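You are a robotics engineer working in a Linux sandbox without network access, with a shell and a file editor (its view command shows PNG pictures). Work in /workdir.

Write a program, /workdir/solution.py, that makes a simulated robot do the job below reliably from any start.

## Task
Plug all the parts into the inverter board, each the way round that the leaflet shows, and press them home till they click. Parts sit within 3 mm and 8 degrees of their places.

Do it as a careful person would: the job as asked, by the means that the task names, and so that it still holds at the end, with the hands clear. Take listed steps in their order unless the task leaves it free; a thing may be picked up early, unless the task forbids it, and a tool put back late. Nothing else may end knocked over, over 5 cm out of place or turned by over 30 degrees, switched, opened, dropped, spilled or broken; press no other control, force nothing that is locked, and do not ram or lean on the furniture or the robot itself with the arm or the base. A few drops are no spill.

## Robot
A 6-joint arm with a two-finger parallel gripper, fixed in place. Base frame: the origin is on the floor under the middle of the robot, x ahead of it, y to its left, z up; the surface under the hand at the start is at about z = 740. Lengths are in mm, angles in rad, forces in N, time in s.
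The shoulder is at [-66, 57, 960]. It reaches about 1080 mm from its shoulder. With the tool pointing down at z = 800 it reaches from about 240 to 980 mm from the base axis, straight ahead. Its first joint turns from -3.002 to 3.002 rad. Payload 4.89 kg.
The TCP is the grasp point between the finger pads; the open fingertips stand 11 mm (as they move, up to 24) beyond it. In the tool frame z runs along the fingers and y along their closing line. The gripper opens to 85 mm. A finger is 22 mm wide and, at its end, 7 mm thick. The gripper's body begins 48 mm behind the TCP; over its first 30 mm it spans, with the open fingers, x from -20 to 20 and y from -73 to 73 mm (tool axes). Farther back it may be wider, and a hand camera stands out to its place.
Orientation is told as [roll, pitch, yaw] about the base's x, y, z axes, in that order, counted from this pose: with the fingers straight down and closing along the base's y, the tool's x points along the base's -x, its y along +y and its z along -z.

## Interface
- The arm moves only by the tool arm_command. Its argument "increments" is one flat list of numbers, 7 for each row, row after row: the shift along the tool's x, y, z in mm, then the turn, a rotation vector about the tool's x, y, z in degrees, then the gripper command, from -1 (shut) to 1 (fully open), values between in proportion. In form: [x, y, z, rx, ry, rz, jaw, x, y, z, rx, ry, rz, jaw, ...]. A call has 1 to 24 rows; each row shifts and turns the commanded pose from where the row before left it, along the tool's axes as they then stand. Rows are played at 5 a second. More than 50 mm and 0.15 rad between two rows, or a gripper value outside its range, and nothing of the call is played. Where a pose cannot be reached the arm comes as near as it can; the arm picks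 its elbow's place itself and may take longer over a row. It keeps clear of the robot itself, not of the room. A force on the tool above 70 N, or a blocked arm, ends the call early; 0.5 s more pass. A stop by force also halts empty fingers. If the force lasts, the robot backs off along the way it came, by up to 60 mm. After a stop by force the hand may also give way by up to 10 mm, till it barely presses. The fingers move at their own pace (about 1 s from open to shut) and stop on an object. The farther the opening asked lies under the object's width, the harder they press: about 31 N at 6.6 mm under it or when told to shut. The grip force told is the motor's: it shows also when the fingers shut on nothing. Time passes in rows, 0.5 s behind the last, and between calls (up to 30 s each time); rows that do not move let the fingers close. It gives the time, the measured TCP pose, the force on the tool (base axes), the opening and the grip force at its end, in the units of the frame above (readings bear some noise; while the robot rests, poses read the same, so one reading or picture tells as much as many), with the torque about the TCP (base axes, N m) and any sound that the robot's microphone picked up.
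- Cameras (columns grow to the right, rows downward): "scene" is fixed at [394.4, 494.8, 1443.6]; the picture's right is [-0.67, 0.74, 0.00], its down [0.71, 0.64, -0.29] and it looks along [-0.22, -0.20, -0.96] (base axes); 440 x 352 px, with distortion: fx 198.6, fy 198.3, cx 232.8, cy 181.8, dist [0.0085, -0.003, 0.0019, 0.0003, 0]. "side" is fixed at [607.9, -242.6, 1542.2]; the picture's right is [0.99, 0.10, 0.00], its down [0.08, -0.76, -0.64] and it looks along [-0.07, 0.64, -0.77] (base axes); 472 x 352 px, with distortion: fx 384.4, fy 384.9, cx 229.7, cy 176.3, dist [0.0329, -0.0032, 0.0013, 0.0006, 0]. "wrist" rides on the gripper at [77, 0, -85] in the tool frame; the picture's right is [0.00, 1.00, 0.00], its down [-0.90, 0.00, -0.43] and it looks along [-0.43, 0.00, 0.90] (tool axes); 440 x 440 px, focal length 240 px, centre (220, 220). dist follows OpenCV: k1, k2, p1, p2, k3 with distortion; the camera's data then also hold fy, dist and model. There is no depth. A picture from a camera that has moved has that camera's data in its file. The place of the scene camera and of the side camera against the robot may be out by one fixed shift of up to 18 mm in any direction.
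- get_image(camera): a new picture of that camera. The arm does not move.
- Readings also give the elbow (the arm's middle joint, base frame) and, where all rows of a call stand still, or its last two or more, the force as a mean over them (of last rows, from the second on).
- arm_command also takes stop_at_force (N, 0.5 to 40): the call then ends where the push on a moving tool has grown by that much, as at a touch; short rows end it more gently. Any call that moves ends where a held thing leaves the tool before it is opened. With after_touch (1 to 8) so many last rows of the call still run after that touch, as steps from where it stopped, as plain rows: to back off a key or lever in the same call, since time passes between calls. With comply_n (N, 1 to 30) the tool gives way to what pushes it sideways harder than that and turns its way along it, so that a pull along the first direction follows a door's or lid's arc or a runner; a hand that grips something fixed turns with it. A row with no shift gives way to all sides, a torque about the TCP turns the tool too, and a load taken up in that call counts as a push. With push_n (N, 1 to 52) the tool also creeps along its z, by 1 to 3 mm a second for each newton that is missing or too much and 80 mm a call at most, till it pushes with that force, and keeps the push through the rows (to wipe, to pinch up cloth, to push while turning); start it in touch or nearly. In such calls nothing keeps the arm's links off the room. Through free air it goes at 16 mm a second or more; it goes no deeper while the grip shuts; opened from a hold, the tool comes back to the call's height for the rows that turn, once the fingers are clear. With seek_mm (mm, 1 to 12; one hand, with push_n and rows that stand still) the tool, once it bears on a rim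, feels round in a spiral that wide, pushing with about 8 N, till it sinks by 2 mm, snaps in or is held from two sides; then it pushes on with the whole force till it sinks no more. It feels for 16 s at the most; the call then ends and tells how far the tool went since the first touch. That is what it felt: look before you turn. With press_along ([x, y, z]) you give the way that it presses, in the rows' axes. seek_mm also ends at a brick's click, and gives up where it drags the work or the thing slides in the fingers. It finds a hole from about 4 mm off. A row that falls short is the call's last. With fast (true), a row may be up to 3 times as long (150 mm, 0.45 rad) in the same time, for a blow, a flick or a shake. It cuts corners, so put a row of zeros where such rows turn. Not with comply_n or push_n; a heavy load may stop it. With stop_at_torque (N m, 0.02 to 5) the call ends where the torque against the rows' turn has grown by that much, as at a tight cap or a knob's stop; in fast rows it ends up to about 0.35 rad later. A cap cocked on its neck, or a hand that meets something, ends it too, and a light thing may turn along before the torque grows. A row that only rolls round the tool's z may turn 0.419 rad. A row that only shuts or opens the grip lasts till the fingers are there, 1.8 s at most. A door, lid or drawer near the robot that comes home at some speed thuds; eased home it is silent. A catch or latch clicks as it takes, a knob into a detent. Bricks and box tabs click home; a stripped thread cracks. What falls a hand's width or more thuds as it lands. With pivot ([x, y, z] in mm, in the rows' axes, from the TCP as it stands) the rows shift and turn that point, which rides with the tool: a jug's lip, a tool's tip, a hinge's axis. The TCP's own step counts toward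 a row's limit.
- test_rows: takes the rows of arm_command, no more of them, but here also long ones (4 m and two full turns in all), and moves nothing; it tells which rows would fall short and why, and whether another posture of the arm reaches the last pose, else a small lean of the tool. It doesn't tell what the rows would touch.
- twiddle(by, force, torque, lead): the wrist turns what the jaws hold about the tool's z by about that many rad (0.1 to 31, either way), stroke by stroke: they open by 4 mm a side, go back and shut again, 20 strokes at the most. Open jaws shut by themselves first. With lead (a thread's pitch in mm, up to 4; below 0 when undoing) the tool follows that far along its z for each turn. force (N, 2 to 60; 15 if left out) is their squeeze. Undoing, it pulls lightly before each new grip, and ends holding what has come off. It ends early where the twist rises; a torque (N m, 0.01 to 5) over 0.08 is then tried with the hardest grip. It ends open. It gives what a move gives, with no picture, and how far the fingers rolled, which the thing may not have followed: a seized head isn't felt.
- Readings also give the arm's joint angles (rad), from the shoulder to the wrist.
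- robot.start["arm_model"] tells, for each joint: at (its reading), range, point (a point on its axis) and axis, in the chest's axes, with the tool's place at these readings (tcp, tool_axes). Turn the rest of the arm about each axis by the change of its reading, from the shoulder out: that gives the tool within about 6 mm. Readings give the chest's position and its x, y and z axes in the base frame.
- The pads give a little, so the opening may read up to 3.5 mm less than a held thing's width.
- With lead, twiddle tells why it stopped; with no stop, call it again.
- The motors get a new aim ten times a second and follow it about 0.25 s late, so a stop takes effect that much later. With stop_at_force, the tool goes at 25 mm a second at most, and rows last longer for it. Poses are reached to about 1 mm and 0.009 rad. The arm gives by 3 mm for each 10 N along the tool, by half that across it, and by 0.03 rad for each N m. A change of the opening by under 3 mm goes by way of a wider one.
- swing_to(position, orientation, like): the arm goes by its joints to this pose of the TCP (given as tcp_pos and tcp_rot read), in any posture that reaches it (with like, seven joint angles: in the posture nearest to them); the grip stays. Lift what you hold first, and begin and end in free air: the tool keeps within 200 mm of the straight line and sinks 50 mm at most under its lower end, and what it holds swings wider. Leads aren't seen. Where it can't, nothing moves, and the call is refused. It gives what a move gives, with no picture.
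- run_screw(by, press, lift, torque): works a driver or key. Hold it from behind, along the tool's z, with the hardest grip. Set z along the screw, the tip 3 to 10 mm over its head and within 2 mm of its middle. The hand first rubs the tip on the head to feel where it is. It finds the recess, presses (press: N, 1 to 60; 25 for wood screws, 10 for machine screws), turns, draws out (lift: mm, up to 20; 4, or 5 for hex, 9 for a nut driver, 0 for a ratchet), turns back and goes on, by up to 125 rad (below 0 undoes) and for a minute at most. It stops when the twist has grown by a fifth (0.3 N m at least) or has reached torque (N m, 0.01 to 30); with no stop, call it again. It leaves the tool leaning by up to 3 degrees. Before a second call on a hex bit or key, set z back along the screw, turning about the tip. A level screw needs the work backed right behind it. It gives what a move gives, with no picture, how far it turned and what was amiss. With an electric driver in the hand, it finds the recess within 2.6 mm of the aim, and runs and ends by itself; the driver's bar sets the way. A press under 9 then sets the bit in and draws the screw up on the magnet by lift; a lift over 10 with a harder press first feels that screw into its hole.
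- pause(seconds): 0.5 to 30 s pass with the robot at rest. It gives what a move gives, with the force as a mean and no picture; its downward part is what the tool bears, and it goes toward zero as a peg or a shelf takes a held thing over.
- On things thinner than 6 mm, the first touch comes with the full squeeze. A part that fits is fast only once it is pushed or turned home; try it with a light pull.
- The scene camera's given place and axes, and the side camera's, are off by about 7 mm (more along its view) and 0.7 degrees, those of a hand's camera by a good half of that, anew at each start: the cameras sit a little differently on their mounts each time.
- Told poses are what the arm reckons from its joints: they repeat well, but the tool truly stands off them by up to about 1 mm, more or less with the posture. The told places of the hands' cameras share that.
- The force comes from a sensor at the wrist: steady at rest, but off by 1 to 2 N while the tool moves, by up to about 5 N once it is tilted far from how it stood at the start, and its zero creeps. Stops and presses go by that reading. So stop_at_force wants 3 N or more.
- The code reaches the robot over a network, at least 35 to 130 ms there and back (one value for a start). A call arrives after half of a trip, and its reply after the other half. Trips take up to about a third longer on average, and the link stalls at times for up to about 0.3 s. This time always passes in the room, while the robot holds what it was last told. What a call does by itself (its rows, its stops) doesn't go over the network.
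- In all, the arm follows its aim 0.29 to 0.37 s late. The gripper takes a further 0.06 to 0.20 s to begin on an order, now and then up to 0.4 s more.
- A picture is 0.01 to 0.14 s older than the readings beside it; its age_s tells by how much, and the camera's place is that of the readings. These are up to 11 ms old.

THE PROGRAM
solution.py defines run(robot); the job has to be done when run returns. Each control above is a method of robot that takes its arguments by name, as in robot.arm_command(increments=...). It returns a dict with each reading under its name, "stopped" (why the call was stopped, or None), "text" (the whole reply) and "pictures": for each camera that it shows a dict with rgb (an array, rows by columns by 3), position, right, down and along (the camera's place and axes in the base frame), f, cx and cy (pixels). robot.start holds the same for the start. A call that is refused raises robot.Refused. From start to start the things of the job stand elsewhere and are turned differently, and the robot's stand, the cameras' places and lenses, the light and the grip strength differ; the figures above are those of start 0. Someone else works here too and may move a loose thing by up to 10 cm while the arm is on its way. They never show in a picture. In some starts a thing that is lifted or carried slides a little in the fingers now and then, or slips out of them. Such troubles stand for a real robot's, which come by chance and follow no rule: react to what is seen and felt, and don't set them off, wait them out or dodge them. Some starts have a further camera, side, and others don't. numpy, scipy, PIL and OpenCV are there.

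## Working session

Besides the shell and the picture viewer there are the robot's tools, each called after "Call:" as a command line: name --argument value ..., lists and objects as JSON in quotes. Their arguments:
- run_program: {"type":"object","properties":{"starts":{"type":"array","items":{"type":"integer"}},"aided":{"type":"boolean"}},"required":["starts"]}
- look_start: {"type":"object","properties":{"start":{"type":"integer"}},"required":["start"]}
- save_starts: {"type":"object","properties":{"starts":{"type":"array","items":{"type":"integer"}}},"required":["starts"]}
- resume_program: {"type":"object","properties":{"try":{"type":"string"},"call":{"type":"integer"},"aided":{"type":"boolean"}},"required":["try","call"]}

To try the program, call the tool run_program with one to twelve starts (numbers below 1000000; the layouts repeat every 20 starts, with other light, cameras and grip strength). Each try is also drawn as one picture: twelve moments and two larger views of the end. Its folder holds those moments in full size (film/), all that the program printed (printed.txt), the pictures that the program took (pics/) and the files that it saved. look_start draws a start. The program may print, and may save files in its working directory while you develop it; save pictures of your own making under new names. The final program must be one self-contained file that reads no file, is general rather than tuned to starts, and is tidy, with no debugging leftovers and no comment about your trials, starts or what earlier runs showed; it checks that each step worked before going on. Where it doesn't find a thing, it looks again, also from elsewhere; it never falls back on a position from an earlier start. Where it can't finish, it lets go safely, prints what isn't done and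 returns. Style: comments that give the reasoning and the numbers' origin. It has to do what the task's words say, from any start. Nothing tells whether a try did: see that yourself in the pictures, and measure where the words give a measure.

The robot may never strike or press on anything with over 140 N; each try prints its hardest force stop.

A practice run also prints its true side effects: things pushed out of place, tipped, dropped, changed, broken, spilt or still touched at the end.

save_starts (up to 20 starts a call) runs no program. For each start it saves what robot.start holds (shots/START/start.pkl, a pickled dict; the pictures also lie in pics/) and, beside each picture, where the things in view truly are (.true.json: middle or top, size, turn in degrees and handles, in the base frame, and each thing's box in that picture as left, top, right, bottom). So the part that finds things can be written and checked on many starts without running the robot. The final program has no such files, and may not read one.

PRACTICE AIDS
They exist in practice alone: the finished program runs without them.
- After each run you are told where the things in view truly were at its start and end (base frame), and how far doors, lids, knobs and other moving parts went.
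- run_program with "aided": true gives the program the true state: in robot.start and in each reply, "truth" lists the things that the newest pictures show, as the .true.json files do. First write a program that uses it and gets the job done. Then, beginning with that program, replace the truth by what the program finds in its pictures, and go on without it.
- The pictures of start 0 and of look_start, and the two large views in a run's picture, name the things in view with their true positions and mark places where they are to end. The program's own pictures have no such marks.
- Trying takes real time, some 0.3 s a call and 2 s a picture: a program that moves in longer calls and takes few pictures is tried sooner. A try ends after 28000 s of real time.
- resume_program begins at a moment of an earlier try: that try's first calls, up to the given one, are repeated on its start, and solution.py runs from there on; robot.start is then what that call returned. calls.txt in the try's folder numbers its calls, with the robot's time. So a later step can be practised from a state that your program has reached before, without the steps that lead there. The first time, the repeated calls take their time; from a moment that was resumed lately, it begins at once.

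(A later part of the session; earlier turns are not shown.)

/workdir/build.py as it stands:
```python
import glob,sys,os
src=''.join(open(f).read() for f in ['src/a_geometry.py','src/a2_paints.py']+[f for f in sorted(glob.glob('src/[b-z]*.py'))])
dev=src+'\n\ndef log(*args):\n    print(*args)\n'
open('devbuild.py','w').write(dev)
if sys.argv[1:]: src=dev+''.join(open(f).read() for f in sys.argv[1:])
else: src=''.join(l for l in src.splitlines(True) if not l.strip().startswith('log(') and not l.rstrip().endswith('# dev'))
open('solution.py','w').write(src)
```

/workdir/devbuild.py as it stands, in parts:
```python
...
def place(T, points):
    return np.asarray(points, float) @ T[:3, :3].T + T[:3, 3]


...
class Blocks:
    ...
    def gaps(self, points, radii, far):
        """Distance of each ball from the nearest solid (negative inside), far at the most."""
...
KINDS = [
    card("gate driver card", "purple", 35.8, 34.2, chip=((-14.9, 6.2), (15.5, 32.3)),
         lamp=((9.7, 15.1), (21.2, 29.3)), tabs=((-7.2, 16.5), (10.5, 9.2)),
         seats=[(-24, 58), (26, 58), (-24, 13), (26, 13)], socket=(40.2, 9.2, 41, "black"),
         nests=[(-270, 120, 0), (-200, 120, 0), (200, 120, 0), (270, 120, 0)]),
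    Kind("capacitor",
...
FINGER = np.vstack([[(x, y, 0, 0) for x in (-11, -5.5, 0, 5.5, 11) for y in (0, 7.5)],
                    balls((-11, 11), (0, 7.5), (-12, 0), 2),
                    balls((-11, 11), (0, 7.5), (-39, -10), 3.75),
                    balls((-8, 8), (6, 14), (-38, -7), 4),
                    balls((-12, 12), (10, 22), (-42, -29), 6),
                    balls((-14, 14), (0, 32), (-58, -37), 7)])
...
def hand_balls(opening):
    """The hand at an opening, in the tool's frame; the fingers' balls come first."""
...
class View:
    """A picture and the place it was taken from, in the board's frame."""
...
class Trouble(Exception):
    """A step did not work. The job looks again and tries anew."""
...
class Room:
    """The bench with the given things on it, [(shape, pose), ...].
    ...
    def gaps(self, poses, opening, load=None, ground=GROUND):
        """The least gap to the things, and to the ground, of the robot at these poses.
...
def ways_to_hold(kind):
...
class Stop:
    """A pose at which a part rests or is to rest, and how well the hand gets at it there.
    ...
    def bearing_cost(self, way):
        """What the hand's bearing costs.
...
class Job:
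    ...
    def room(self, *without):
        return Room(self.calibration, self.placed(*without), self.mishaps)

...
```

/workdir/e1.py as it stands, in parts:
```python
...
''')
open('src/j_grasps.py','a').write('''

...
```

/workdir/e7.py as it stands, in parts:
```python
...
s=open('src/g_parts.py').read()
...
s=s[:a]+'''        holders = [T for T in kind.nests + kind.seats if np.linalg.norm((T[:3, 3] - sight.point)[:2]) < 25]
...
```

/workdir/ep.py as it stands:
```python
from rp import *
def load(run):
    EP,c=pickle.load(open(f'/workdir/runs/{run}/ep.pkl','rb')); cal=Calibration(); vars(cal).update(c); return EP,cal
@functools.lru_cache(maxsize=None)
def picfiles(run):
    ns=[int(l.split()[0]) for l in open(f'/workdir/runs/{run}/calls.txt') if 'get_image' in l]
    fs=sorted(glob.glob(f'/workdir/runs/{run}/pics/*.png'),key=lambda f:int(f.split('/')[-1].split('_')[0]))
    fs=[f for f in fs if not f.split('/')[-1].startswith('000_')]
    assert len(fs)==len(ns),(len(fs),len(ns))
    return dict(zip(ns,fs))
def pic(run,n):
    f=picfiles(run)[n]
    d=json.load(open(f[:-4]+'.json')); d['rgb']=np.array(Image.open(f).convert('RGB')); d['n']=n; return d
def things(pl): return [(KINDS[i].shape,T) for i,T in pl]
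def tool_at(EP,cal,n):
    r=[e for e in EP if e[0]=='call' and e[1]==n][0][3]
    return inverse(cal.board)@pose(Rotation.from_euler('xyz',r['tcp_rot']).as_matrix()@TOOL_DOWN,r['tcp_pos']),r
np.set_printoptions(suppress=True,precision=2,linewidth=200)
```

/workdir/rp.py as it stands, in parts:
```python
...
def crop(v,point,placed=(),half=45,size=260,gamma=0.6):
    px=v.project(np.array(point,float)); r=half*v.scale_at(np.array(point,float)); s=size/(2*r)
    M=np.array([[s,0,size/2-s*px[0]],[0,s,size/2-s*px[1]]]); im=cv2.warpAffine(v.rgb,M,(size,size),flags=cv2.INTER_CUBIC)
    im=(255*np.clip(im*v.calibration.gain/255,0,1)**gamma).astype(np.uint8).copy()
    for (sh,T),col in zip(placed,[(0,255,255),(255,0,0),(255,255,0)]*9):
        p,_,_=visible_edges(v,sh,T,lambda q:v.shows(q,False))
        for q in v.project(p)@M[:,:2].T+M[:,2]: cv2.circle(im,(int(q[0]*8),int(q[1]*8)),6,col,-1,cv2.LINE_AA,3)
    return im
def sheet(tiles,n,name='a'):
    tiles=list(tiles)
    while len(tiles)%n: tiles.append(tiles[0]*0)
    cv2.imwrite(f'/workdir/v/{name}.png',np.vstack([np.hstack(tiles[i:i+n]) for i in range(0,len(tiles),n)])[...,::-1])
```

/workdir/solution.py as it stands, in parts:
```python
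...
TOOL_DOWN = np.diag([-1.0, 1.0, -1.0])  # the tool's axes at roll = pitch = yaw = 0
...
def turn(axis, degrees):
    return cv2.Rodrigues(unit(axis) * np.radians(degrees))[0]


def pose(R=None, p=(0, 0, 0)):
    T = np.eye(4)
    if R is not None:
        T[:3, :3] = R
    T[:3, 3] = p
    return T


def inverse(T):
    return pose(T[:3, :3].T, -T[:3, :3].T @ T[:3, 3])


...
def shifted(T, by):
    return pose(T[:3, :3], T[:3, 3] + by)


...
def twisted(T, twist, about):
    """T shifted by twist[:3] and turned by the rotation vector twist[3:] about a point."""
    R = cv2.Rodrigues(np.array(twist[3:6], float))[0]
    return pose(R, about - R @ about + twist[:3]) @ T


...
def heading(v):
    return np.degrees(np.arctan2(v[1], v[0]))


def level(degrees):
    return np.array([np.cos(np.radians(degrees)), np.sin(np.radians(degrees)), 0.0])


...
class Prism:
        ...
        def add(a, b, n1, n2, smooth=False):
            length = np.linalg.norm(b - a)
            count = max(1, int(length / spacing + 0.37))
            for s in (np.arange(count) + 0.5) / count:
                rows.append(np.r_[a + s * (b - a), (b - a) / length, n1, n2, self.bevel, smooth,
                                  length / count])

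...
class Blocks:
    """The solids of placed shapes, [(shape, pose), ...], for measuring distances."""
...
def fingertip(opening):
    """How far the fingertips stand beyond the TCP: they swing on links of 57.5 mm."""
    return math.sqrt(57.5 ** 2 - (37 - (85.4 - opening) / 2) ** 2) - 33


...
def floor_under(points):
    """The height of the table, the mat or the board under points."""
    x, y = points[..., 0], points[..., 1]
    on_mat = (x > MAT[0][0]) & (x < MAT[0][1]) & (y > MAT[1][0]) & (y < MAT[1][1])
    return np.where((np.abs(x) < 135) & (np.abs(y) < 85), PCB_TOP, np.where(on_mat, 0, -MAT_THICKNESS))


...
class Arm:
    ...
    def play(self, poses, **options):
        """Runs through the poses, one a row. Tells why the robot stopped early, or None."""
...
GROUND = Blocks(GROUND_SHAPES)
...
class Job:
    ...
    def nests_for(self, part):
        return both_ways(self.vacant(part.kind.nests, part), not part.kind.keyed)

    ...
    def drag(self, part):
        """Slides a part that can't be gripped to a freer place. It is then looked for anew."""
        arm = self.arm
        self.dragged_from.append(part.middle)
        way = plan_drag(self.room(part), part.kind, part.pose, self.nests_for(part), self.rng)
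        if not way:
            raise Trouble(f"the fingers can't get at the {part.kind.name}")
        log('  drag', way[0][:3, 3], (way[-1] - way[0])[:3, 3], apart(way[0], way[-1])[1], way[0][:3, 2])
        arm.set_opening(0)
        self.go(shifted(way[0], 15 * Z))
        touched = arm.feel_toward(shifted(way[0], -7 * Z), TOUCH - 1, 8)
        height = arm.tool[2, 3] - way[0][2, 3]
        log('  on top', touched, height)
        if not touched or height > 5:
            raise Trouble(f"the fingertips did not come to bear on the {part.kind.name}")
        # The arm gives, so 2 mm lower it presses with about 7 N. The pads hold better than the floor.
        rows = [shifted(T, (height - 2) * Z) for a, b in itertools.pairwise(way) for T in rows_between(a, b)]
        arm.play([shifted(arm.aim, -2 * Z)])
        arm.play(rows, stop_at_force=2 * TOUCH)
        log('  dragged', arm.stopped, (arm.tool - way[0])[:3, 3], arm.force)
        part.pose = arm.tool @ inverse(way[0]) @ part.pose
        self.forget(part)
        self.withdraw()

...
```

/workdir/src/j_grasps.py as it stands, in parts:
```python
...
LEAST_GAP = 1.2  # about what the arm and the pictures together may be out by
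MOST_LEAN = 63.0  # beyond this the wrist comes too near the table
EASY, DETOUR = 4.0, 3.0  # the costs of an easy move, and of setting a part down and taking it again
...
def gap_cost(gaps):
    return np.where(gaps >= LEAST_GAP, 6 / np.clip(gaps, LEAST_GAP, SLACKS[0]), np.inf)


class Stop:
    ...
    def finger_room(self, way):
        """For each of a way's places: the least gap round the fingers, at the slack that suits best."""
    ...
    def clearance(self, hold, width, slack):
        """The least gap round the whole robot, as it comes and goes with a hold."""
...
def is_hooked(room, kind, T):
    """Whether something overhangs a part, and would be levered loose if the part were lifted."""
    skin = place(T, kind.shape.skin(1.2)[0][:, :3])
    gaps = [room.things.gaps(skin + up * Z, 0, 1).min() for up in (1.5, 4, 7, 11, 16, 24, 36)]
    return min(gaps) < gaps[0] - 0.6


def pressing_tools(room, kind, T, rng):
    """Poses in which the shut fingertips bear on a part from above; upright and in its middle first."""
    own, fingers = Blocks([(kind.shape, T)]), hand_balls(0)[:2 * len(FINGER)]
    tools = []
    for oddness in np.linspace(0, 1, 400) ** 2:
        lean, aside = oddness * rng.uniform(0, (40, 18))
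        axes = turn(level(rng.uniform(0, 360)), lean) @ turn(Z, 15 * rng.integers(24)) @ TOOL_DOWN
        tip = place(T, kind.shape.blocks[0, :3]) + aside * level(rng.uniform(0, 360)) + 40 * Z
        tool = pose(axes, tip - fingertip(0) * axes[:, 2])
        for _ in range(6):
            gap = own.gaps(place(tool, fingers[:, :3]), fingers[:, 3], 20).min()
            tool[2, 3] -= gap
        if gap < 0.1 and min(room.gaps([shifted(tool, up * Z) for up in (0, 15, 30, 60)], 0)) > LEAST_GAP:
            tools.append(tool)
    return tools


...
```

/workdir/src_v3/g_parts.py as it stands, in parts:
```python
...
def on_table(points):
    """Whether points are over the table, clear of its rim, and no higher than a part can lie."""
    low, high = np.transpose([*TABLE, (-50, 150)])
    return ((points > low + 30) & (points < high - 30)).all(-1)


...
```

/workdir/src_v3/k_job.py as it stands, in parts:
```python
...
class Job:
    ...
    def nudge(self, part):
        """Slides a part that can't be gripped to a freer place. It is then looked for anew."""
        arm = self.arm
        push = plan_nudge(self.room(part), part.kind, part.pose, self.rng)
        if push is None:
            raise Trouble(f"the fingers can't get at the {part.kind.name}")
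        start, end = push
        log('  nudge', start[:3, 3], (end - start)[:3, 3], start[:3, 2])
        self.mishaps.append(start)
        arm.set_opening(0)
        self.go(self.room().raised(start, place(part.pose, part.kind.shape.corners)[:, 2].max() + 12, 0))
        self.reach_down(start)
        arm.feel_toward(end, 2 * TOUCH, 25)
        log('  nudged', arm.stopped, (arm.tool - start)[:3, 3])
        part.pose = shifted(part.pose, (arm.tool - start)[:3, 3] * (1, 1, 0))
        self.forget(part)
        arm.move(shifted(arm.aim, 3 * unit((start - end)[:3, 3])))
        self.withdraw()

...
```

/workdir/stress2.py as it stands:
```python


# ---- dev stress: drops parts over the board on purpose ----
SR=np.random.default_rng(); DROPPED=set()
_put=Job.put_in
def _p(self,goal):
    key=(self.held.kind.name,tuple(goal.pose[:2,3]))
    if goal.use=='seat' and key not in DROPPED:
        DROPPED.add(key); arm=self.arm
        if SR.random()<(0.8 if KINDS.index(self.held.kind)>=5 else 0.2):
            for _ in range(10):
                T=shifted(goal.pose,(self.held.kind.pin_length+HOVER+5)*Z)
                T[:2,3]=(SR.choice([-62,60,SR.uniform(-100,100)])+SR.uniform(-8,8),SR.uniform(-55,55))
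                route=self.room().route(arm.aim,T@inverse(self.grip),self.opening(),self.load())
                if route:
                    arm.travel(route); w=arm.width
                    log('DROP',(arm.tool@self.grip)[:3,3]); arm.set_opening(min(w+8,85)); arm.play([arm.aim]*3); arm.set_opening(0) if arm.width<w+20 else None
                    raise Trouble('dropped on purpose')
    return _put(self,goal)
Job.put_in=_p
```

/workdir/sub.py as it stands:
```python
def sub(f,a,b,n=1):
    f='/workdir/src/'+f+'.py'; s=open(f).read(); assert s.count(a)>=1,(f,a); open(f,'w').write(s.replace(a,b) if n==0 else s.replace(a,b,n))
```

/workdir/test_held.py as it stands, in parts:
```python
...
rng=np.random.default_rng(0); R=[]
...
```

```bash
cd /workdir; cat > t_ch.py <<'E'
from ep import *
cases=pickle.load(open('drags.pkl','rb'))
run,a,cal,ki,T,known=[c for c in cases if c[0]=='116'][0]
kind=KINDS[ki]; room=Room(cal,things(known)); s=Stop(room,kind,T,'start'); print(T)
for w in ways_to_hold(kind):
    ax=T[:3,:3]@w.axes
    if ax[2,2]<-0.95 and s.bearing_cost(w)<np.inf:
        pl=place(T,w.places); f=hand_balls(round(w.width+5))[:2*len(FINGER)]
        pts=(pl[:,None]+f[:,:3]@ax.T); g=room.things.gaps(pts.reshape(-1,3),np.tile(f[:,3],len(pl)),6).reshape(len(pl),-1)
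        i=g.min(1).argmax(); j=g[i].argmin()
        print(w.width,ax[:,1],ax[:,2],len(pl),'%.1f'%g[i,j],pts[i,j],f[j])
tiles=[]
for n in (338,340,342,359,361,380):
    v=View(pic('026_start116',n),85,cal); tiles.append(crop(v,place(T,kind.shape.middle),[(kind.shape,T)] if n<343 else [],half=60,size=360))
sheet(tiles,3)
E
python3 t_ch.py
```

```text
[[ -0.65   0.04  -0.76 -43.62]
 [  0.76   0.03  -0.65  40.64]
 [  0.    -1.    -0.05  41.49]
 [  0.     0.     0.     1.  ]]
38.0 [-0.65  0.76  0.  ] [ 0.04  0.03 -1.  ] 77 -5.4 [-91.63  49.01  78.69] [  6.    37.5  -12.71   6.  ]
38.0 [ 0.65 -0.76 -0.  ] [ 0.04  0.03 -1.  ] 77 -5.4 [-91.63  49.01  78.69] [ -6.   -37.5  -12.71   6.  ]
38.0 [-0.65  0.76  0.  ] [-0.16 -0.13 -0.98] 74 -5.2 [-81.6   57.51  78.94] [ -6.    37.5  -12.71   6.  ]
38.0 [ 0.65 -0.76 -0.  ] [-0.16 -0.13 -0.98] 74 -5.2 [-81.6   57.51  78.94] [  6.   -37.5  -12.71   6.  ]
38.0 [-0.65  0.76  0.  ] [ 0.23  0.2  -0.95] 74 -6.6 [-36.35   5.45  63.78] [ -4.   -31.5    5.54   4.  ]
38.0 [ 0.65 -0.76 -0.  ] [ 0.23  0.2  -0.95] 74 -6.6 [-36.35   5.45  63.78] [ 4.   31.5   5.54  4.  ]
38.0 [-0.82  0.57 -0.01] [ 0.04  0.03 -1.  ] 44 -5.6 [-93.62  45.64  78.5 ] [ -6.    37.5  -12.71   6.  ]
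38.0 [-0.82  0.57 -0.01] [-0.11 -0.18 -0.98] 33 -7.0 [-35.91   7.56  67.62] [  0.   -31.5   -0.21   4.  ]
38.0 [-0.82  0.57 -0.01] [ 0.18  0.25 -0.95] 37 -5.8 [-37.09   5.75  61.43] [ -4.   -31.5    5.54   4.  ]
38.0 [-0.43  0.9   0.02] [ 0.04  0.03 -1.  ] 44 -4.9 [-84.25  55.62  79.19] [  6.    37.5  -12.71   6.  ]
38.0 [ 0.43 -0.9  -0.02] [ 0.04  0.03 -1.  ] 44 -4.9 [-84.25  55.62  79.19] [ -6.   -37.5  -12.71   6.  ]
38.0 [-0.43  0.9   0.02] [-0.2  -0.08 -0.98] 33 -3.0 [-77.66  58.71  80.68] [  6.    37.5  -12.71   6.  ]
38.0 [ 0.43 -0.9  -0.02] [-0.2  -0.08 -0.98] 33 -3.0 [-77.66  58.71  80.68] [ -6.   -37.5  -12.71   6.  ]
38.0 [-0.43  0.9   0.02] [ 0.27  0.14 -0.95] 37 -8.1 [-93.04  51.52  75.98] [  6.    37.5  -12.71   6.  ]
38.0 [ 0.43 -0.9  -0.02] [ 0.27  0.14 -0.95] 37 -8.1 [-93.04  51.52  75.98] [ -6.   -37.5  -12.71   6.  ]
51.4 [0.45 0.89 0.05] [ 0.04  0.03 -1.  ] 77 -4.3 [-38.37  55.99  61.66] [-7.25 31.75  0.87  3.75]
51.4 [-0.45 -0.89 -0.05] [ 0.04  0.03 -1.  ] 77 -4.3 [-38.37  55.99  61.66] [  7.25 -31.75   0.87   3.75]
51.4 [0.45 0.89 0.05] [-0.2   0.15 -0.97] 74 -6.6 [-35.54  54.38  65.28] [-7.25 31.75 -4.5   3.75]
51.4 [-0.45 -0.89 -0.05] [-0.2   0.15 -0.97] 74 -6.6 [-35.54  54.38  65.28] [  7.25 -31.75  -4.5    3.75]
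51.4 [0.45 0.89 0.05] [ 0.27 -0.08 -0.96] 74 -6.5 [-83.85   6.97  75.36] [  7.25 -31.75 -15.25   3.75]
51.4 [-0.45 -0.89 -0.05] [ 0.27 -0.08 -0.96] 74 -6.5 [-83.85   6.97  75.36] [ -7.25  31.75 -15.25   3.75]
51.4 [0.95 0.3  0.05] [ 0.04  0.03 -1.  ] 77 -9.8 [-93.82  20.08  68.72] [ -4.   -38.    -8.25   4.  ]
51.4 [-0.95 -0.3  -0.05] [ 0.04  0.03 -1.  ] 77 -9.8 [-93.82  20.08  68.72] [ 4.   38.   -8.25  4.  ]
51.4 [0.95 0.3  0.05] [-0.04  0.28 -0.96] 74 -13.1 [-89.18   7.89  50.72] [  4.   -38.     3.25   4.  ]
51.4 [-0.95 -0.3  -0.05] [-0.04  0.28 -0.96] 74 -13.1 [-89.18   7.89  50.72] [-4.   38.    3.25  4.  ]
51.4 [0.95 0.3  0.05] [ 0.11 -0.21 -0.97] 74 -8.3 [-30.52  52.66  62.19] [ 2.42 31.75 -4.5   3.75]
51.4 [-0.95 -0.3  -0.05] [ 0.11 -0.21 -0.97] 74 -8.3 [-30.52  52.66  62.19] [ -2.42 -31.75  -4.5    3.75]Traceback (most recent call last):
  File "/workdir/t_ch.py", line 14, in <module>
    v=View(pic('026_start116',n),85,cal); tiles.append(crop(v,place(T,kind.shape.middle),[(kind.shape,T)] if n<343 else [],half=60,size=360))
           ~~~^^^^^^^^^^^^^^^^^^
  File "/workdir/ep.py", line 12, in pic
    f=picfiles(run)[n]
      ~~~~~~~~~~~~~^^^
KeyError: 338
```

View /workdir/v/a.png

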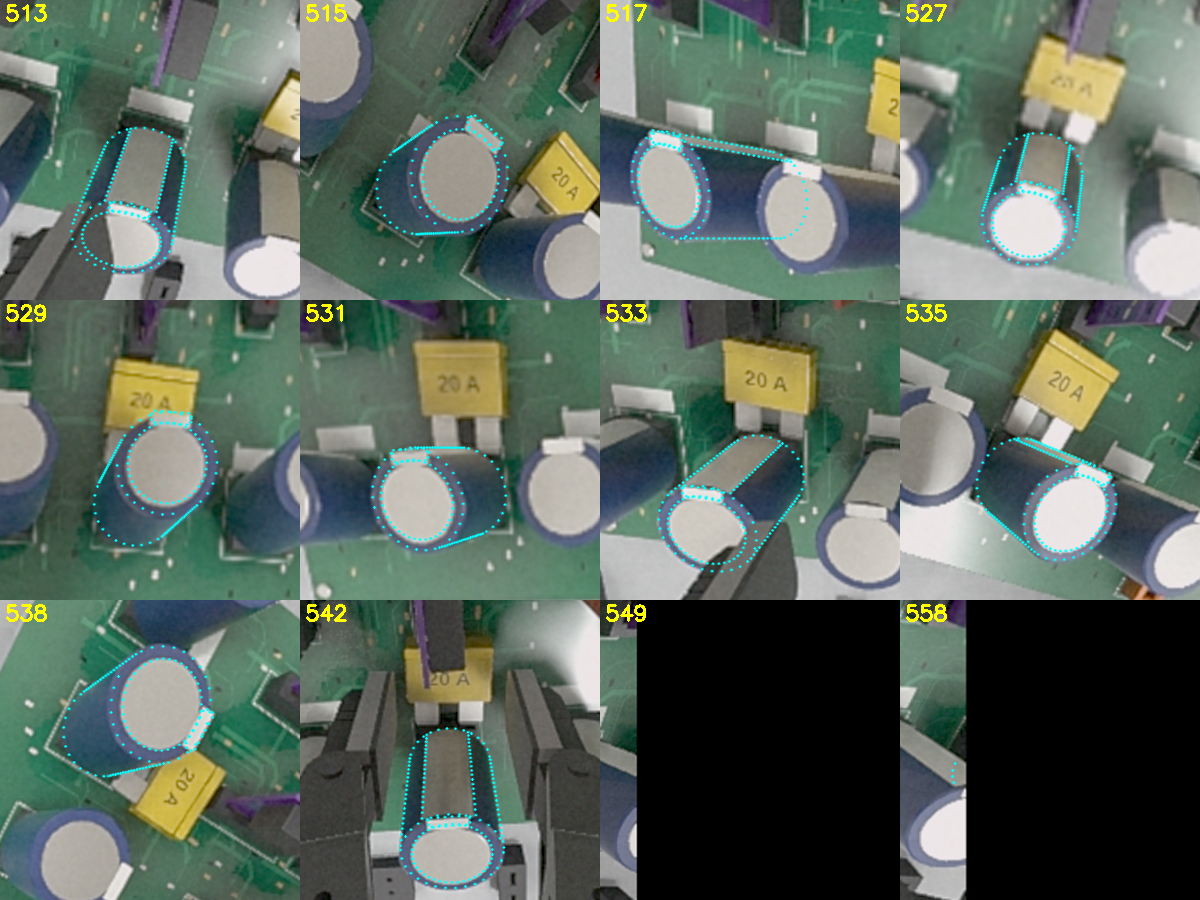

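```bash
cd /workdir; python3 - <<'E'
from sub import sub
s=open('src/j_grasps.py').read()
i=s.index('def pressing_tools(')
s=s[:i]+'''def gripping_room(room, kind, T):
    """The widest gap that the hand can keep all round as it takes a part at T; 0 if it can't."""
    if is_hooked(room, kind, T):
        return 0.0
    start, widest = Stop(room, kind, T, "start"), 0.0
    for way in ways_to_hold(kind):
        if widest < ROOMY and start.bearing_cost(way) < 3:
            gaps, slacks = start.finger_room(way)
            i = np.argmin(way.costs / 4 + gap_cost(gaps))
            if gaps[i] > max(widest, LEAST_GAP):
                clear = start.clearance(pose(way.axes, way.places[i]), way.width, slacks[i])
                widest = max(widest, min(gaps[i], clear))
    return widest


def pressing_tools(room, kind, T, rng):
    """Poses in which the shut fingertips bear on a part from above; upright and in its middle first."""
    own, fingers = Blocks([(kind.shape, T)]), hand_balls(0)[:2 * len(FINGER)]
    for oddness in np.linspace(0, 1, 400) ** 2:
        lean, aside = oddness * rng.uniform(0, (40, 18))
        axes = turn(level(rng.uniform(0, 360)), lean) @ turn(Z, 15 * rng.integers(24)) @ TOOL_DOWN
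        tip = place(T, kind.shape.blocks[0, :3]) + aside * level(rng.uniform(0, 360)) + 40 * Z
        tool = pose(axes, tip - fingertip(0) * axes[:, 2])
        for _ in range(6):
            gap = own.gaps(place(tool, fingers[:, :3]), fingers[:, 3], 20).min()
            tool[2, 3] -= gap
        if gap < 0.1 and min(room.gaps([shifted(tool, up * Z) for up in (0, 15, 30, 60)], 0)) > LEAST_GAP:
            yield tool


def plan_drag(room, kind, T, rng):
    """Tool poses along which the fingertips slide a part that can't be gripped to where it can be.

    The way is sought outward, in steps of 5 mm along x and y and of 15 degrees about z. Where it
    leads to no such place, it is the longest there is.
    """
    skin, middle = place(T, kind.shape.skin(1.2)[0][:, :3]) + 2 * Z, place(T, kind.shape.middle)

    def moved(start, steps):
        return twisted(start, (*5 * steps[:2], 0, 0, 0, np.radians(15 * steps[2])), middle)

    def gap(steps):
        points = place(moved(pose(), steps), skin)
        return min(blocks.gaps(points, 0, 1.5).min() for blocks in (room.things, GROUND))

    def fits(tool, path):
        return all(min(room.gaps([moved(tool, steps)], 0)) > LEAST_GAP for steps in path[::-1])

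    tools = list(itertools.islice(pressing_tools(room, kind, T, rng), 30))
    queue, reached, tried = [(0, [0 * Z], tools)] if tools else [], {(0, 0, 0)}, [0 * Z]
    least, widest, way = min(gap(0 * Z), 0) - 0.7, 0.0, []
    while queue and widest < ROOMY and len(tried) < 100:
        queue.sort(key=lambda entry: -entry[0])
        cost, path, tools = queue.pop()
        if not fits(tools[0], path[-1:]):
            tools = list(itertools.dropwhile(lambda tool: not fits(tool, path), tools))
            if not tools:
                continue
        if np.linalg.norm(tried - path[-1], axis=1).min() > 2.1:
            tried.append(path[-1])
            found = gripping_room(room, kind, moved(T, path[-1]))
            if found >= widest:
                widest, way = found, [moved(tools[0], steps) for steps in path]
        for step in (X, Y, Z, -X, -Y, -Z, X + Y, X - Y, Y - X, -X - Y):
            steps = path[-1] + step
            # It is to stay well short of an edge that it would fall off.
            if tuple(steps) not in reached and floor_under(middle + 5 * steps + 10 * step) == floor_under(middle):
                reached.add(tuple(steps))
                # It may brush along things, but where it catches, the fingertips slide off it.
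                clear = gap(steps)
                if clear > least:
                    toll = np.linalg.norm(step) * rng.uniform(1, 1.2) + 2 * (1.5 - clear) ** 2
                    queue.append((cost + toll, path + [steps], tools))
    return way
'''
s=s.replace('''            if tuple(steps) not in reached and floor_under(middle + 5 * steps + 10 * step) == floor_under(middle):
''','''            safe = floor_under(middle + 5 * steps + 10 * step) == floor_under(middle)
            if safe and tuple(steps) not in reached:
''')
s=s.replace('''MOST_LEAN = 63.0''','''ROOMY = 3.0  # a gap that is still wide enough when a part has been dragged a little amiss
MOST_LEAN = 63.0''')
open('src/j_grasps.py','w').write(s)
sub('k_job','part.pose, self.nests_for(part), self.rng)','part.pose, self.rng)')
sub('k_job','''so 2 mm lower it presses with about 7 N. The pads hold better than the floor.
        rows = [shifted(T, (height - 2) * Z)''','''so 3 mm lower it presses with about 6 N. The pads hold better than the floor.
        rows = [shifted(T, (height - 3) * Z)''')
sub('k_job','arm.play([shifted(arm.aim, -2 * Z)])','arm.play([shifted(arm.aim, -3 * Z)])')
E
python3 build.py; awk 'length>110' solution.py; cat > t_drag2.py <<'E'
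from ep import *
import sys,time
cases=pickle.load(open('drags.pkl','rb')); rng=np.random.default_rng(0)
for run,a,cal,ki,T,known in cases[int(sys.argv[1])::int(sys.argv[2])]:
    kind=KINDS[ki]; room=Room(cal,things(known)); t=time.time()
    way=plan_drag(room,kind,T,rng); dt=time.time()-t
    if not way: print(run,a,kind.name[:6],'none','%.0fs'%dt,flush=True); continue
    M=way[-1]@inverse(way[0]); skin=place(T,kind.shape.skin(1.2)[0][:,:3])+2*Z
    g=[room.things.gaps(place(W@inverse(way[0]),skin),0,2).min() for W in way]
    print(run,a,kind.name[:6],place(T,kind.shape.middle)[:2].round(),'->',place(M@T,kind.shape.middle)[:2].round(),'%.0f'%heading(M[:3,0]),'n',len(way),'gap0 %.1f min %.1f'%(g[0],min(g[1:])),'room %.1f'%gripping_room(room,kind,M@T),'%.0fs'%dt,flush=True)
E
export OMP_NUM_THREADS=1; (timeout 420 python3 t_drag2.py 0 4 > mc1.txt & timeout 420 python3 t_drag2.py 2 4 > mc2.txt; wait); cat mc1.txt mc2.txt | sort -k1,1n -k2,2n
```

```text
101 92 gate d [350. 120.] -> [345. 120.] 30 n 4 gap0 2.0 min 2.0 room 6.0 1s
101 716 fuse [64. 23.] -> [54. 38.] -150 n 15 gap0 0.1 min -0.1 room 0.0 8s
101 785 fuse [-49.  -6.] -> [-54. -41.] -30 n 10 gap0 0.9 min 1.7 room 2.0 6s
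101 824 fuse [-69. -11.] -> [-64.  19.] -30 n 10 gap0 0.1 min -0.7 room 0.0 9s
101 991 green  [-15.  41.] -> [-60.  26.] 45 n 13 gap0 0.8 min 1.4 room 3.3 5s
101 1030 green  [-57.  48.] -> [-62.  18.] -45 n 10 gap0 0.6 min 1.8 room 3.3 5s
104 496 fuse [-53. -24.] -> [-48. -29.] -30 n 4 gap0 2.0 min 2.0 room 2.0 9s
104 637 fuse [-69.  36.] -> [-64.  71.] 45 n 13 gap0 0.1 min -0.4 room 0.0 4s
104 676 fuse [-62.  44.] -> [-62.  54.] -30 n 5 gap0 0.4 min -0.6 room 0.0 5s
104 714 fuse [-62.  53.] -> [-62.  63.] -15 n 4 gap0 0.1 min 0.4 room 3.2 1s
104 752 fuse [-63.  39.] -> [-48. -36.] 45 n 19 gap0 2.0 min -0.0 room 0.0 9s
104 957 orange [-56.  40.] -> [-61.  20.] -30 n 7 gap0 1.5 min 2.0 room 3.4 7s
107 609 fuse [-64.  39.] -> [-64.   9.] -30 n 9 gap0 1.4 min -0.3 room 1.9 11s
107 649 fuse [61. 29.] -> [61. 19.] -105 n 14 gap0 0.3 min -0.5 room 0.0 7s
107 810 green  [25. -1.] -> [ 50. -11.] 90 n 13 gap0 -1.2 min -1.2 room 3.2 7s
110 74 gate d [ 61. -42.] -> [ 56. -42.] -30 n 4 gap0 0.6 min 1.6 room 3.1 1s
110 425 curren [-65. -10.] -> [-60. -20.] 0 n 3 gap0 2.0 min 1.9 room 3.9 1s
110 899 green  [-62. -49.] -> [-62. -44.] -30 n 4 gap0 2.0 min 1.9 room 3.3 1s
113 686 fuse [-61.  59.] -> [-61.  74.] 45 n 8 gap0 1.4 min 0.4 room 0.8 9s
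113 724 fuse [-37.  33.] -> [ 63. -27.] 0 n 46 gap0 0.8 min 0.0 room 3.0 25s
113 914 orange [-20. -45.] -> [-65. -15.] 15 n 16 gap0 1.4 min 1.5 room 4.4 9s
116 361 ring c [-58.  27.] -> [-63.  27.] 60 n 10 gap0 0.7 min 0.1 room 1.2 6s
116 399 ring c [-59.  33.] -> [-59.  23.] 30 n 5 gap0 0.9 min -0.3 room 2.0 3s
116 773 fuse [-58. -29.] -> [-48. -39.] 60 n 7 gap0 2.0 min 2.0 room 0.0 9s
116 813 fuse [-49. -25.] -> [-49. -30.] 30 n 4 gap0 2.0 min 2.0 room 1.5 10s
116 852 fuse [-47. -41.] -> [-52.  -6.] 45 n 13 gap0 1.2 min 1.1 room 0.0 7s
116 891 fuse [-59.  -6.] -> [-54. -31.] 45 n 9 gap0 1.1 min 1.5 room 1.2 7s
116 929 fuse [-47. -27.] -> [-37. -47.] 45 n 8 gap0 1.5 min -0.3 room 0.0 7s
116 1020 fuse [ 40. -51.] -> [ 35. -51.] 30 n 4 gap0 2.0 min 0.6 room 3.2 1s
116 1058 fuse [ 42. -47.] -> [ 57. -27.] 0 n 7 gap0 0.6 min 1.0 room 3.9 3s
116 1210 orange [16. 35.] -> [46. 35.] -15 n 8 gap0 1.4 min 1.6 room 4.2 3s
116 1606 fuse [ 55. -43.] -> [ 65. -33.] -30 n 5 gap0 0.3 min -0.7 room 3.0 6s
```

```bash
cd /workdir; sed -n 20,24p src/g_parts.py; python3 - <<'E'
s=open('src/j_grasps.py').read()
i=s.index('def plan_drag(')
s=s[:i]+'''def plan_drag(room, kind, T, rng):
    """Tool poses along which the fingertips slide a part that can't be gripped to where it can be.

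    The way is sought outward, in steps of 5 mm along x and y and of 15 degrees about z. Where it
    finds only very tight grips, it lets the part slip down over the board's edge onto the mat;
    where it finds nothing, it is the longest there is.
    """
    skin, body = place(T, kind.shape.skin(1.2)[0][:, :3]) + 2 * Z, place(T, kind.shape.blocks[0, :3])

    def moved(start, steps):
        return twisted(start, (*5 * steps[:2], 0, 0, 0, np.radians(15 * steps[2])), body)

    def gap(steps):
        points = place(moved(pose(), steps), skin)
        return min(blocks.gaps(points, 0, 1.5).min() for blocks in (room.things, GROUND))

    def fits(tool, path):
        return all(min(room.gaps([moved(tool, steps)], 0)) > LEAST_GAP for steps in path[::-1])

    tools = list(itertools.islice(pressing_tools(room, kind, T, rng), 30))
    queue, reached, tried = [(0, [0 * Z], tools)] if tools else [], {(0, 0, 0)}, [0 * Z]
    least, widest, way = min(gap(0 * Z), 0) - 0.7, 0.0, []
    while queue and widest < ROOMY and len(tried) < 200:
        queue.sort(key=lambda entry: -entry[0])
        cost, path, tools = queue.pop()
        if not fits(tools[0], path[-1:]):
            tools = list(itertools.dropwhile(lambda tool: not fits(tool, path), tools))
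            if not tools:
                continue
        falls = floor_under(place(moved(pose(), path[-1]), body)) < floor_under(body)
        if falls or np.linalg.norm(tried - path[-1], axis=1).min() > 2.1:
            tried.append(path[-1])
            found = ROOMY - 1 if falls else gripping_room(room, kind, moved(T, path[-1]))
            if found > widest or not widest:
                widest, way = found, [moved(tools[0], steps) for steps in path]
        for step in () if falls else (X, Y, Z, -X, -Y, -Z, X + Y, X - Y, Y - X, -X - Y):
            steps = path[-1] + step
            if tuple(steps) not in reached:
                reached.add(tuple(steps))
                # It may brush along things, but where it catches, the fingertips slide off it.
                clear = gap(steps)
                if clear > least and on_table(place(moved(pose(), steps), body)):
                    toll = np.linalg.norm(step) * rng.uniform(1, 1.2) + 2 * (1.5 - clear) ** 2
                    queue.append((cost + toll, path + [steps], tools))
    return way
'''
open('src/j_grasps.py','w').write(s)
E
python3 build.py; awk 'length>110' solution.py
export OMP_NUM_THREADS=1; (timeout 420 python3 t_drag2.py 0 4 > mc1.txt 2>&1 & timeout 420 python3 t_drag2.py 2 4 > mc2.txt 2>&1; wait); cat mc1.txt mc2.txt | sort -k1,1n -k2,2n | grep -v "room [3-6]"
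```

```text
def on_table(points):
    """Whether points are over the table, clear of its rim, and no higher than a part can lie."""
    low, high = np.transpose([*TABLE, (-50, 150)])
    return ((points > low + 30) & (points < high - 30)).all(-1)

101 716 fuse [64. 23.] -> [72. 27.] -150 n 23 gap0 0.1 min -0.5 room 0.8 15s
101 785 fuse [-49.  -6.] -> [-50. -35.] 60 n 10 gap0 0.9 min 1.7 room 1.3 7s
101 824 fuse [-69. -11.] -> [-64.   6.] -30 n 7 gap0 0.1 min -0.6 room 0.0 7s
104 496 fuse [-53. -24.] -> [-47. -42.] 75 n 10 gap0 2.0 min -0.3 room 0.0 8s
104 637 fuse [-69.  36.] -> [-59.  42.] -15 n 5 gap0 0.1 min -0.3 room 0.0 4s
104 676 fuse [-62.  44.] -> [-61.  22.] 30 n 7 gap0 0.4 min 1.0 room 0.0 3s
104 752 fuse [-63.  39.] -> [-61. -34.] -45 n 21 gap0 2.0 min -0.0 room 0.0 10s
107 609 fuse [-64.  39.] -> [-63.  60.] -15 n 10 gap0 1.4 min -0.1 room 0.0 4s
107 649 fuse [61. 29.] -> [67. 30.] 150 n 16 gap0 0.3 min 0.1 room 0.0 10s
113 724 fuse [-37.  33.] -> [ 63. -36.] -15 n 44 gap0 0.8 min 0.8 room 2.5 36s
113 914 orange none 1s
116 361 ring c [-58.  27.] -> [-65.  28.] 75 n 6 gap0 0.7 min 0.7 room 1.1 8s
116 399 ring c [-59.  33.] -> [-58.  34.] -105 n 10 gap0 0.9 min -0.0 room 2.3 7s
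116 773 fuse [-58. -29.] -> [-56. -31.] -60 n 6 gap0 2.0 min 1.2 room 0.3 9s
116 813 fuse [-49. -25.] -> [-50. -43.] 105 n 11 gap0 2.0 min -0.7 room 0.0 12s
116 852 fuse [-47. -41.] -> [-57. -24.] -75 n 9 gap0 1.2 min 1.1 room 0.0 7s
116 891 fuse [-59.  -6.] -> [-59. -32.] 60 n 11 gap0 1.1 min 1.8 room 1.1 8s
116 929 fuse [-47. -27.] -> [-50. -28.] 60 n 6 gap0 1.5 min 2.0 room 2.5 9s
```

```bash
cd /workdir; python3 - <<'E'
from sub import sub
sub('j_grasps','in steps of 5 mm along x and y and of 15 degrees about z. Where it','in steps of 2.5 mm along x and y and of 7 degrees about z. Where it')
sub('j_grasps','(*5 * steps[:2], 0, 0, 0, np.radians(15 * steps[2]))','(*2.5 * steps[:2], 0, 0, 0, np.radians(7 * steps[2]))')
sub('j_grasps','axis=1).min() > 2.1:','axis=1).min() > 3.9:')
sub('j_grasps','rng), 30))','rng), 50))')
sub('j_grasps','np.linspace(0, 1, 400) ** 2','np.linspace(0, 1, 500)')
E
python3 build.py; export OMP_NUM_THREADS=1; (timeout 500 python3 t_drag2.py 0 4 > mc1.txt 2>&1 & timeout 500 python3 t_drag2.py 2 4 > mc2.txt 2>&1; wait); cat mc1.txt mc2.txt | sort -k1,1n -k2,2n
```

```text
101 92 gate d [350. 120.] -> [350. 118.] 28 n 5 gap0 2.0 min 2.0 room 6.0 2s
101 716 fuse [64. 23.] -> [ 64. -18.] -154 n 52 gap0 0.1 min 1.1 room 3.1 95s
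101 785 fuse [-49.  -6.] -> [-50. -32.] 56 n 18 gap0 0.9 min 2.0 room 1.4 21s
101 824 fuse [-69. -11.] -> [-52. -25.] -21 n 11 gap0 0.1 min 1.2 room 1.0 31s
101 991 green  [-15.  41.] -> [-62.  18.] 0 n 25 gap0 0.8 min 1.7 room 4.1 10s
101 1030 green  [-57.  48.] -> [-61.  63.] -42 n 16 gap0 0.6 min 0.7 room 3.9 11s
104 496 fuse [-53. -24.] -> [-57. -45.] -42 n 14 gap0 2.0 min 1.5 room 2.3 49s
104 637 fuse [-69.  36.] -> [-52.  29.] 0 n 8 gap0 0.1 min -0.6 room 0.0 11s
104 676 fuse [-62.  44.] -> [-47.  35.] 175 n 38 gap0 0.4 min 0.3 room 0.0 15s
104 714 fuse [-62.  53.] -> [-62.  61.] -21 n 7 gap0 0.1 min 0.4 room 4.8 2s
104 752 fuse [-63.  39.] -> [-63.  69.] 7 n 16 gap0 2.0 min 1.2 room 3.9 9s
104 957 orange [-56.  40.] -> [-62.  50.] -28 n 8 gap0 1.5 min 1.4 room 3.9 5s
107 609 fuse [-64.  39.] -> [-61.  14.] 49 n 17 gap0 1.4 min -0.4 room 3.7 31s
107 649 fuse [61. 29.] -> [ 64. -30.] -56 n 41 gap0 0.3 min 1.0 room 3.4 47s
107 810 green  [25. -1.] -> [56. -9.] -84 n 24 gap0 -1.2 min -1.2 room 4.1 13s
110 74 gate d [ 61. -42.] -> [ 62. -42.] -28 n 5 gap0 0.6 min 1.6 room 4.3 1s
110 425 curren [-65. -10.] -> [-58. -28.] 0 n 8 gap0 2.0 min 1.4 room 3.5 5s
110 899 green  [-62. -49.] -> [-62. -49.] 28 n 5 gap0 2.0 min 2.0 room 3.8 1s
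113 686 fuse [-61.  59.] -> [-63.  89.] -0 n 13 gap0 1.4 min 1.1 room 4.6 5s
113 724 fuse [-37.  33.] -> [71. 28.] -0 n 46 gap0 0.8 min -0.3 room 0.0 15s
113 914 orange [-20. -45.] -> [-62. -29.] 21 n 21 gap0 1.4 min 1.4 room 4.8 11s
116 361 ring c [-58.  27.] -> [66. 30.] 21 n 73 gap0 0.7 min -0.6 room 4.5 28s
116 399 ring c [-59.  33.] -> [-62.  67.] -119 n 35 gap0 0.9 min -0.5 room 3.8 26s
116 773 fuse [-58. -29.] -> [-58. -36.] -56 n 13 gap0 2.0 min 1.1 room 0.6 45s
116 813 fuse [-49. -25.] -> [-49. -29.] -56 n 10 gap0 2.0 min 1.3 room 2.5 61s
116 852 fuse [-47. -41.] -> [-58. -33.] -101 n 56 gap0 1.2 min 1.6 room 2.1 59s
116 891 fuse [-59.  -6.] -> [-53. -27.] 49 n 18 gap0 1.1 min 2.0 room 2.8 17s
116 929 fuse [-47. -27.] -> [-56. -24.] -112 n 18 gap0 1.5 min 2.0 room 0.9 44s
116 1020 fuse [ 40. -51.] -> [ 45. -57.] 14 n 6 gap0 2.0 min -0.6 room 3.3 8s
116 1058 fuse [ 42. -47.] -> [ 57. -27.] -0 n 14 gap0 0.6 min 0.8 room 3.9 4s
116 1210 orange [16. 35.] -> [56. 35.] 0 n 17 gap0 1.4 min 1.4 room 4.5 7s
116 1606 fuse [ 55. -43.] -> [ 65. -27.] -14 n 10 gap0 0.3 min 1.7 room 3.2 6s
```

```bash
cd /workdir; python3 - <<'E'
s=open('src/j_grasps.py').read()
i=s.index('def plan_drag(')
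s=s[:i]+'''def way_out(room, kind, T, rng):
    """The poses through which a part that can't be gripped slides to where it can be.

    The way is sought outward, in steps of 2.5 mm along x and y and of 7 degrees about z. Where it
    finds only very tight grips, it lets the part slip down over the board's edge onto the mat;
    where it finds nothing, it is the longest there is.
    """
    skin, body = kind.shape.skin(1.2)[0][:, :3], kind.shape.blocks[0, :3]

    def gap(there):
        points = place(there, skin) + 2 * Z
        return min(blocks.gaps(points, 0, 1.5).min() for blocks in (room.things, GROUND))

    queue, reached, tried = [(0, 0 * Z, [T])], {(0, 0, 0)}, [0 * Z]
    least, widest, best = min(gap(T), 0) - 0.7, 0.0, [T]
    while queue and widest < ROOMY and len(tried) < 200:
        queue.sort(key=lambda entry: -entry[0])
        cost, cell, way = queue.pop()
        falls = floor_under(place(way[-1], body)) < floor_under(place(T, body))
        if falls or np.linalg.norm(tried - cell, axis=1).min() > 3.9:
            tried.append(cell)
            found = ROOMY - 1 if falls else gripping_room(room, kind, way[-1])
            if found > widest or not widest:
                widest, best = found, way
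        for step in () if falls else (X, Y, Z, -X, -Y, -Z, X + Y, X - Y, Y - X, -X - Y):
            if tuple(cell + step) not in reached:
                reached.add(tuple(cell + step))
                twist = (*2.5 * step[:2], 0, 0, 0, np.radians(7 * step[2]))
                there = twisted(way[-1], twist, place(way[-1], body))
                # It may brush along things, but where it catches, the fingertips slide off it.
                clear = gap(there)
                if clear > least and on_table(place(there, body)):
                    toll = np.linalg.norm(step) * rng.uniform(1, 1.2) + 2 * (1.5 - clear) ** 2
                    queue.append((cost + toll, cell + step, way + [there]))
    return best


def plan_drag(room, kind, T, rng):
    """Tool poses that drag a part as far along its way out as the hand can follow."""
    way, longest = way_out(room, kind, T, rng), []
    for tool in pressing_tools(room, kind, T, rng):
        poses = [there @ inverse(T) @ tool for there in way]
        poses = list(itertools.takewhile(lambda there: min(room.gaps([there], 0)) > LEAST_GAP, poses))
        longest = max(longest, poses, key=len)
        if len(longest) == len(way):
            break
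    return longest
'''
open('src/j_grasps.py','w').write(s)
from sub import sub
sub('j_grasps','np.linspace(0, 1, 500)','np.linspace(0, 1, 400) ** 1.5')
sub('k_job','        if not way:\n            raise Trouble(f"the fingers can\'t get at','        if len(way) < 2:\n            raise Trouble(f"the fingers can\'t get at')
E
python3 build.py; cat > t_drag2.py <<'E'
from ep import *
import sys,time
cases=pickle.load(open('drags.pkl','rb')); rng=np.random.default_rng(0)
for run,a,cal,ki,T,known in cases[int(sys.argv[1])::int(sys.argv[2])]:
    kind=KINDS[ki]; room=Room(cal,things(known)); t=time.time(); out=[place(T,kind.shape.middle)[:2].round()]
    for it in range(4):
        way=plan_drag(room,kind,T,rng)
        if len(way)<2: out.append('none'); break
        M=way[-1]@inverse(way[0]); T=M@T; r=gripping_room(room,kind,T)
        out+=['->',place(T,kind.shape.middle)[:2].round(),'%.0f r%.1f'%(heading(M[:3,0]),r)]
        if r>=2 or floor_under(place(T,kind.shape.blocks[0,:3]))<30: break
    print(run,a,kind.name[:6],*out,'%.0fs'%(time.time()-t),flush=True)
E
export OMP_NUM_THREADS=1; (timeout 500 python3 t_drag2.py 0 4 > mc1.txt 2>&1 & timeout 500 python3 t_drag2.py 2 4 > mc2.txt 2>&1; wait); cat mc1.txt mc2.txt | sort -k1,1n -k2,2n
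```

```text
101 92 gate d [350. 120.] -> [350. 118.] 28 r6.0 1s
101 716 fuse [64. 23.] -> [62. 16.] -63 r0.0 -> [ 58. -31.] 84 r3.9 63s
101 785 fuse [-49.  -6.] -> [-60.  -9.] 49 r0.0 -> [-62.  11.] -0 r4.8 28s
101 824 fuse [-69. -11.] -> [-62.  -5.] -21 r0.0 -> [-62.  15.] -0 r2.2 57s
101 991 green  [-15.  41.] -> [-58.  27.] 42 r3.5 4s
101 1030 green  [-57.  48.] -> [-61.  63.] -42 r3.9 6s
104 496 fuse [-53. -24.] -> [-60.  -4.] -35 r0.0 -> [-62.   1.] 0 r0.0 -> [-62.  11.] 0 r2.2 149s
104 637 fuse [-69.  36.] -> [-65.  40.] 35 r0.0 -> [-64.  49.] 21 r0.0 -> [-61.  69.] -0 r4.9 21s
104 676 fuse [-62.  44.] -> [-63.  42.] 35 r0.0 -> [-64.  44.] 14 r0.0 -> [-62.  64.] -0 r4.2 21s
104 714 fuse [-62.  53.] -> [-62.  61.] -21 r4.8 1s
104 752 fuse [-63.  39.] -> [-63.  54.] 14 r0.0 -> [-63.  74.] -0 r5.2 9s
104 957 orange [-56.  40.] -> [-62.  50.] -28 r3.9 3s
107 609 fuse [-64.  39.] -> [-60.  53.] -28 r0.0 -> [-62.  83.] 0 r4.0 21s
107 649 fuse [61. 29.] -> [ 59. -19.] -42 r0.0 -> [ 59. -27.] -28 r3.8 35s
107 810 green  [25. -1.] -> [49. -6.] 7 r1.3 -> [49. -9.] 84 r3.1 19s
110 74 gate d [ 61. -42.] -> [ 62. -42.] -28 r4.3 1s
110 425 curren [-65. -10.] -> [-63. -20.] 0 r3.9 2s
110 899 green  [-62. -49.] -> [-62. -49.] 28 r3.8 0s
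113 686 fuse [-61.  59.] -> [-60.  66.] -7 r0.0 -> [-60.  86.] 0 r4.5 6s
113 724 fuse [-37.  33.] -> [-62.  32.] -14 r0.0 -> [-62.  11.] 7 r4.2 24s
113 914 orange [-20. -45.] -> [-40. -45.] 0 r0.0 -> [-47. -25.] 0 r4.2 11s
116 361 ring c [-58.  27.] -> [-59.  20.] 21 r2.3 56s
116 399 ring c [-59.  33.] -> [-60.   4.] 63 r3.2 16s
116 773 fuse [-58. -29.] -> [-58. -31.] -91 r0.0 -> [-48. -33.] 28 r2.3 104s
116 813 fuse [-49. -25.] -> [-62. -38.] 56 r2.5 57s
```

```bash
cd /workdir; cat >> stress2.py <<'E'
import time
T0=time.time(); _adv=Job.advance
class Enough(Exception): pass
def _a(self,kind):
    if time.time()-T0>2700: raise Enough()
    return _adv(self,kind)
Job.advance=_a
_jr=Job.run
def _r(self):
    try: _jr(self)
    except Enough: print('dev time cap')
Job.run=_r
E
sed -i 's/>=5 else 0.2)/>=6 else 0.0)/' stress2.py; python3 build.py rec.py stress2.py; awk 'length>110' devbuild.py | grep -v "log(\|# dev"
```

```text
(no output)
```

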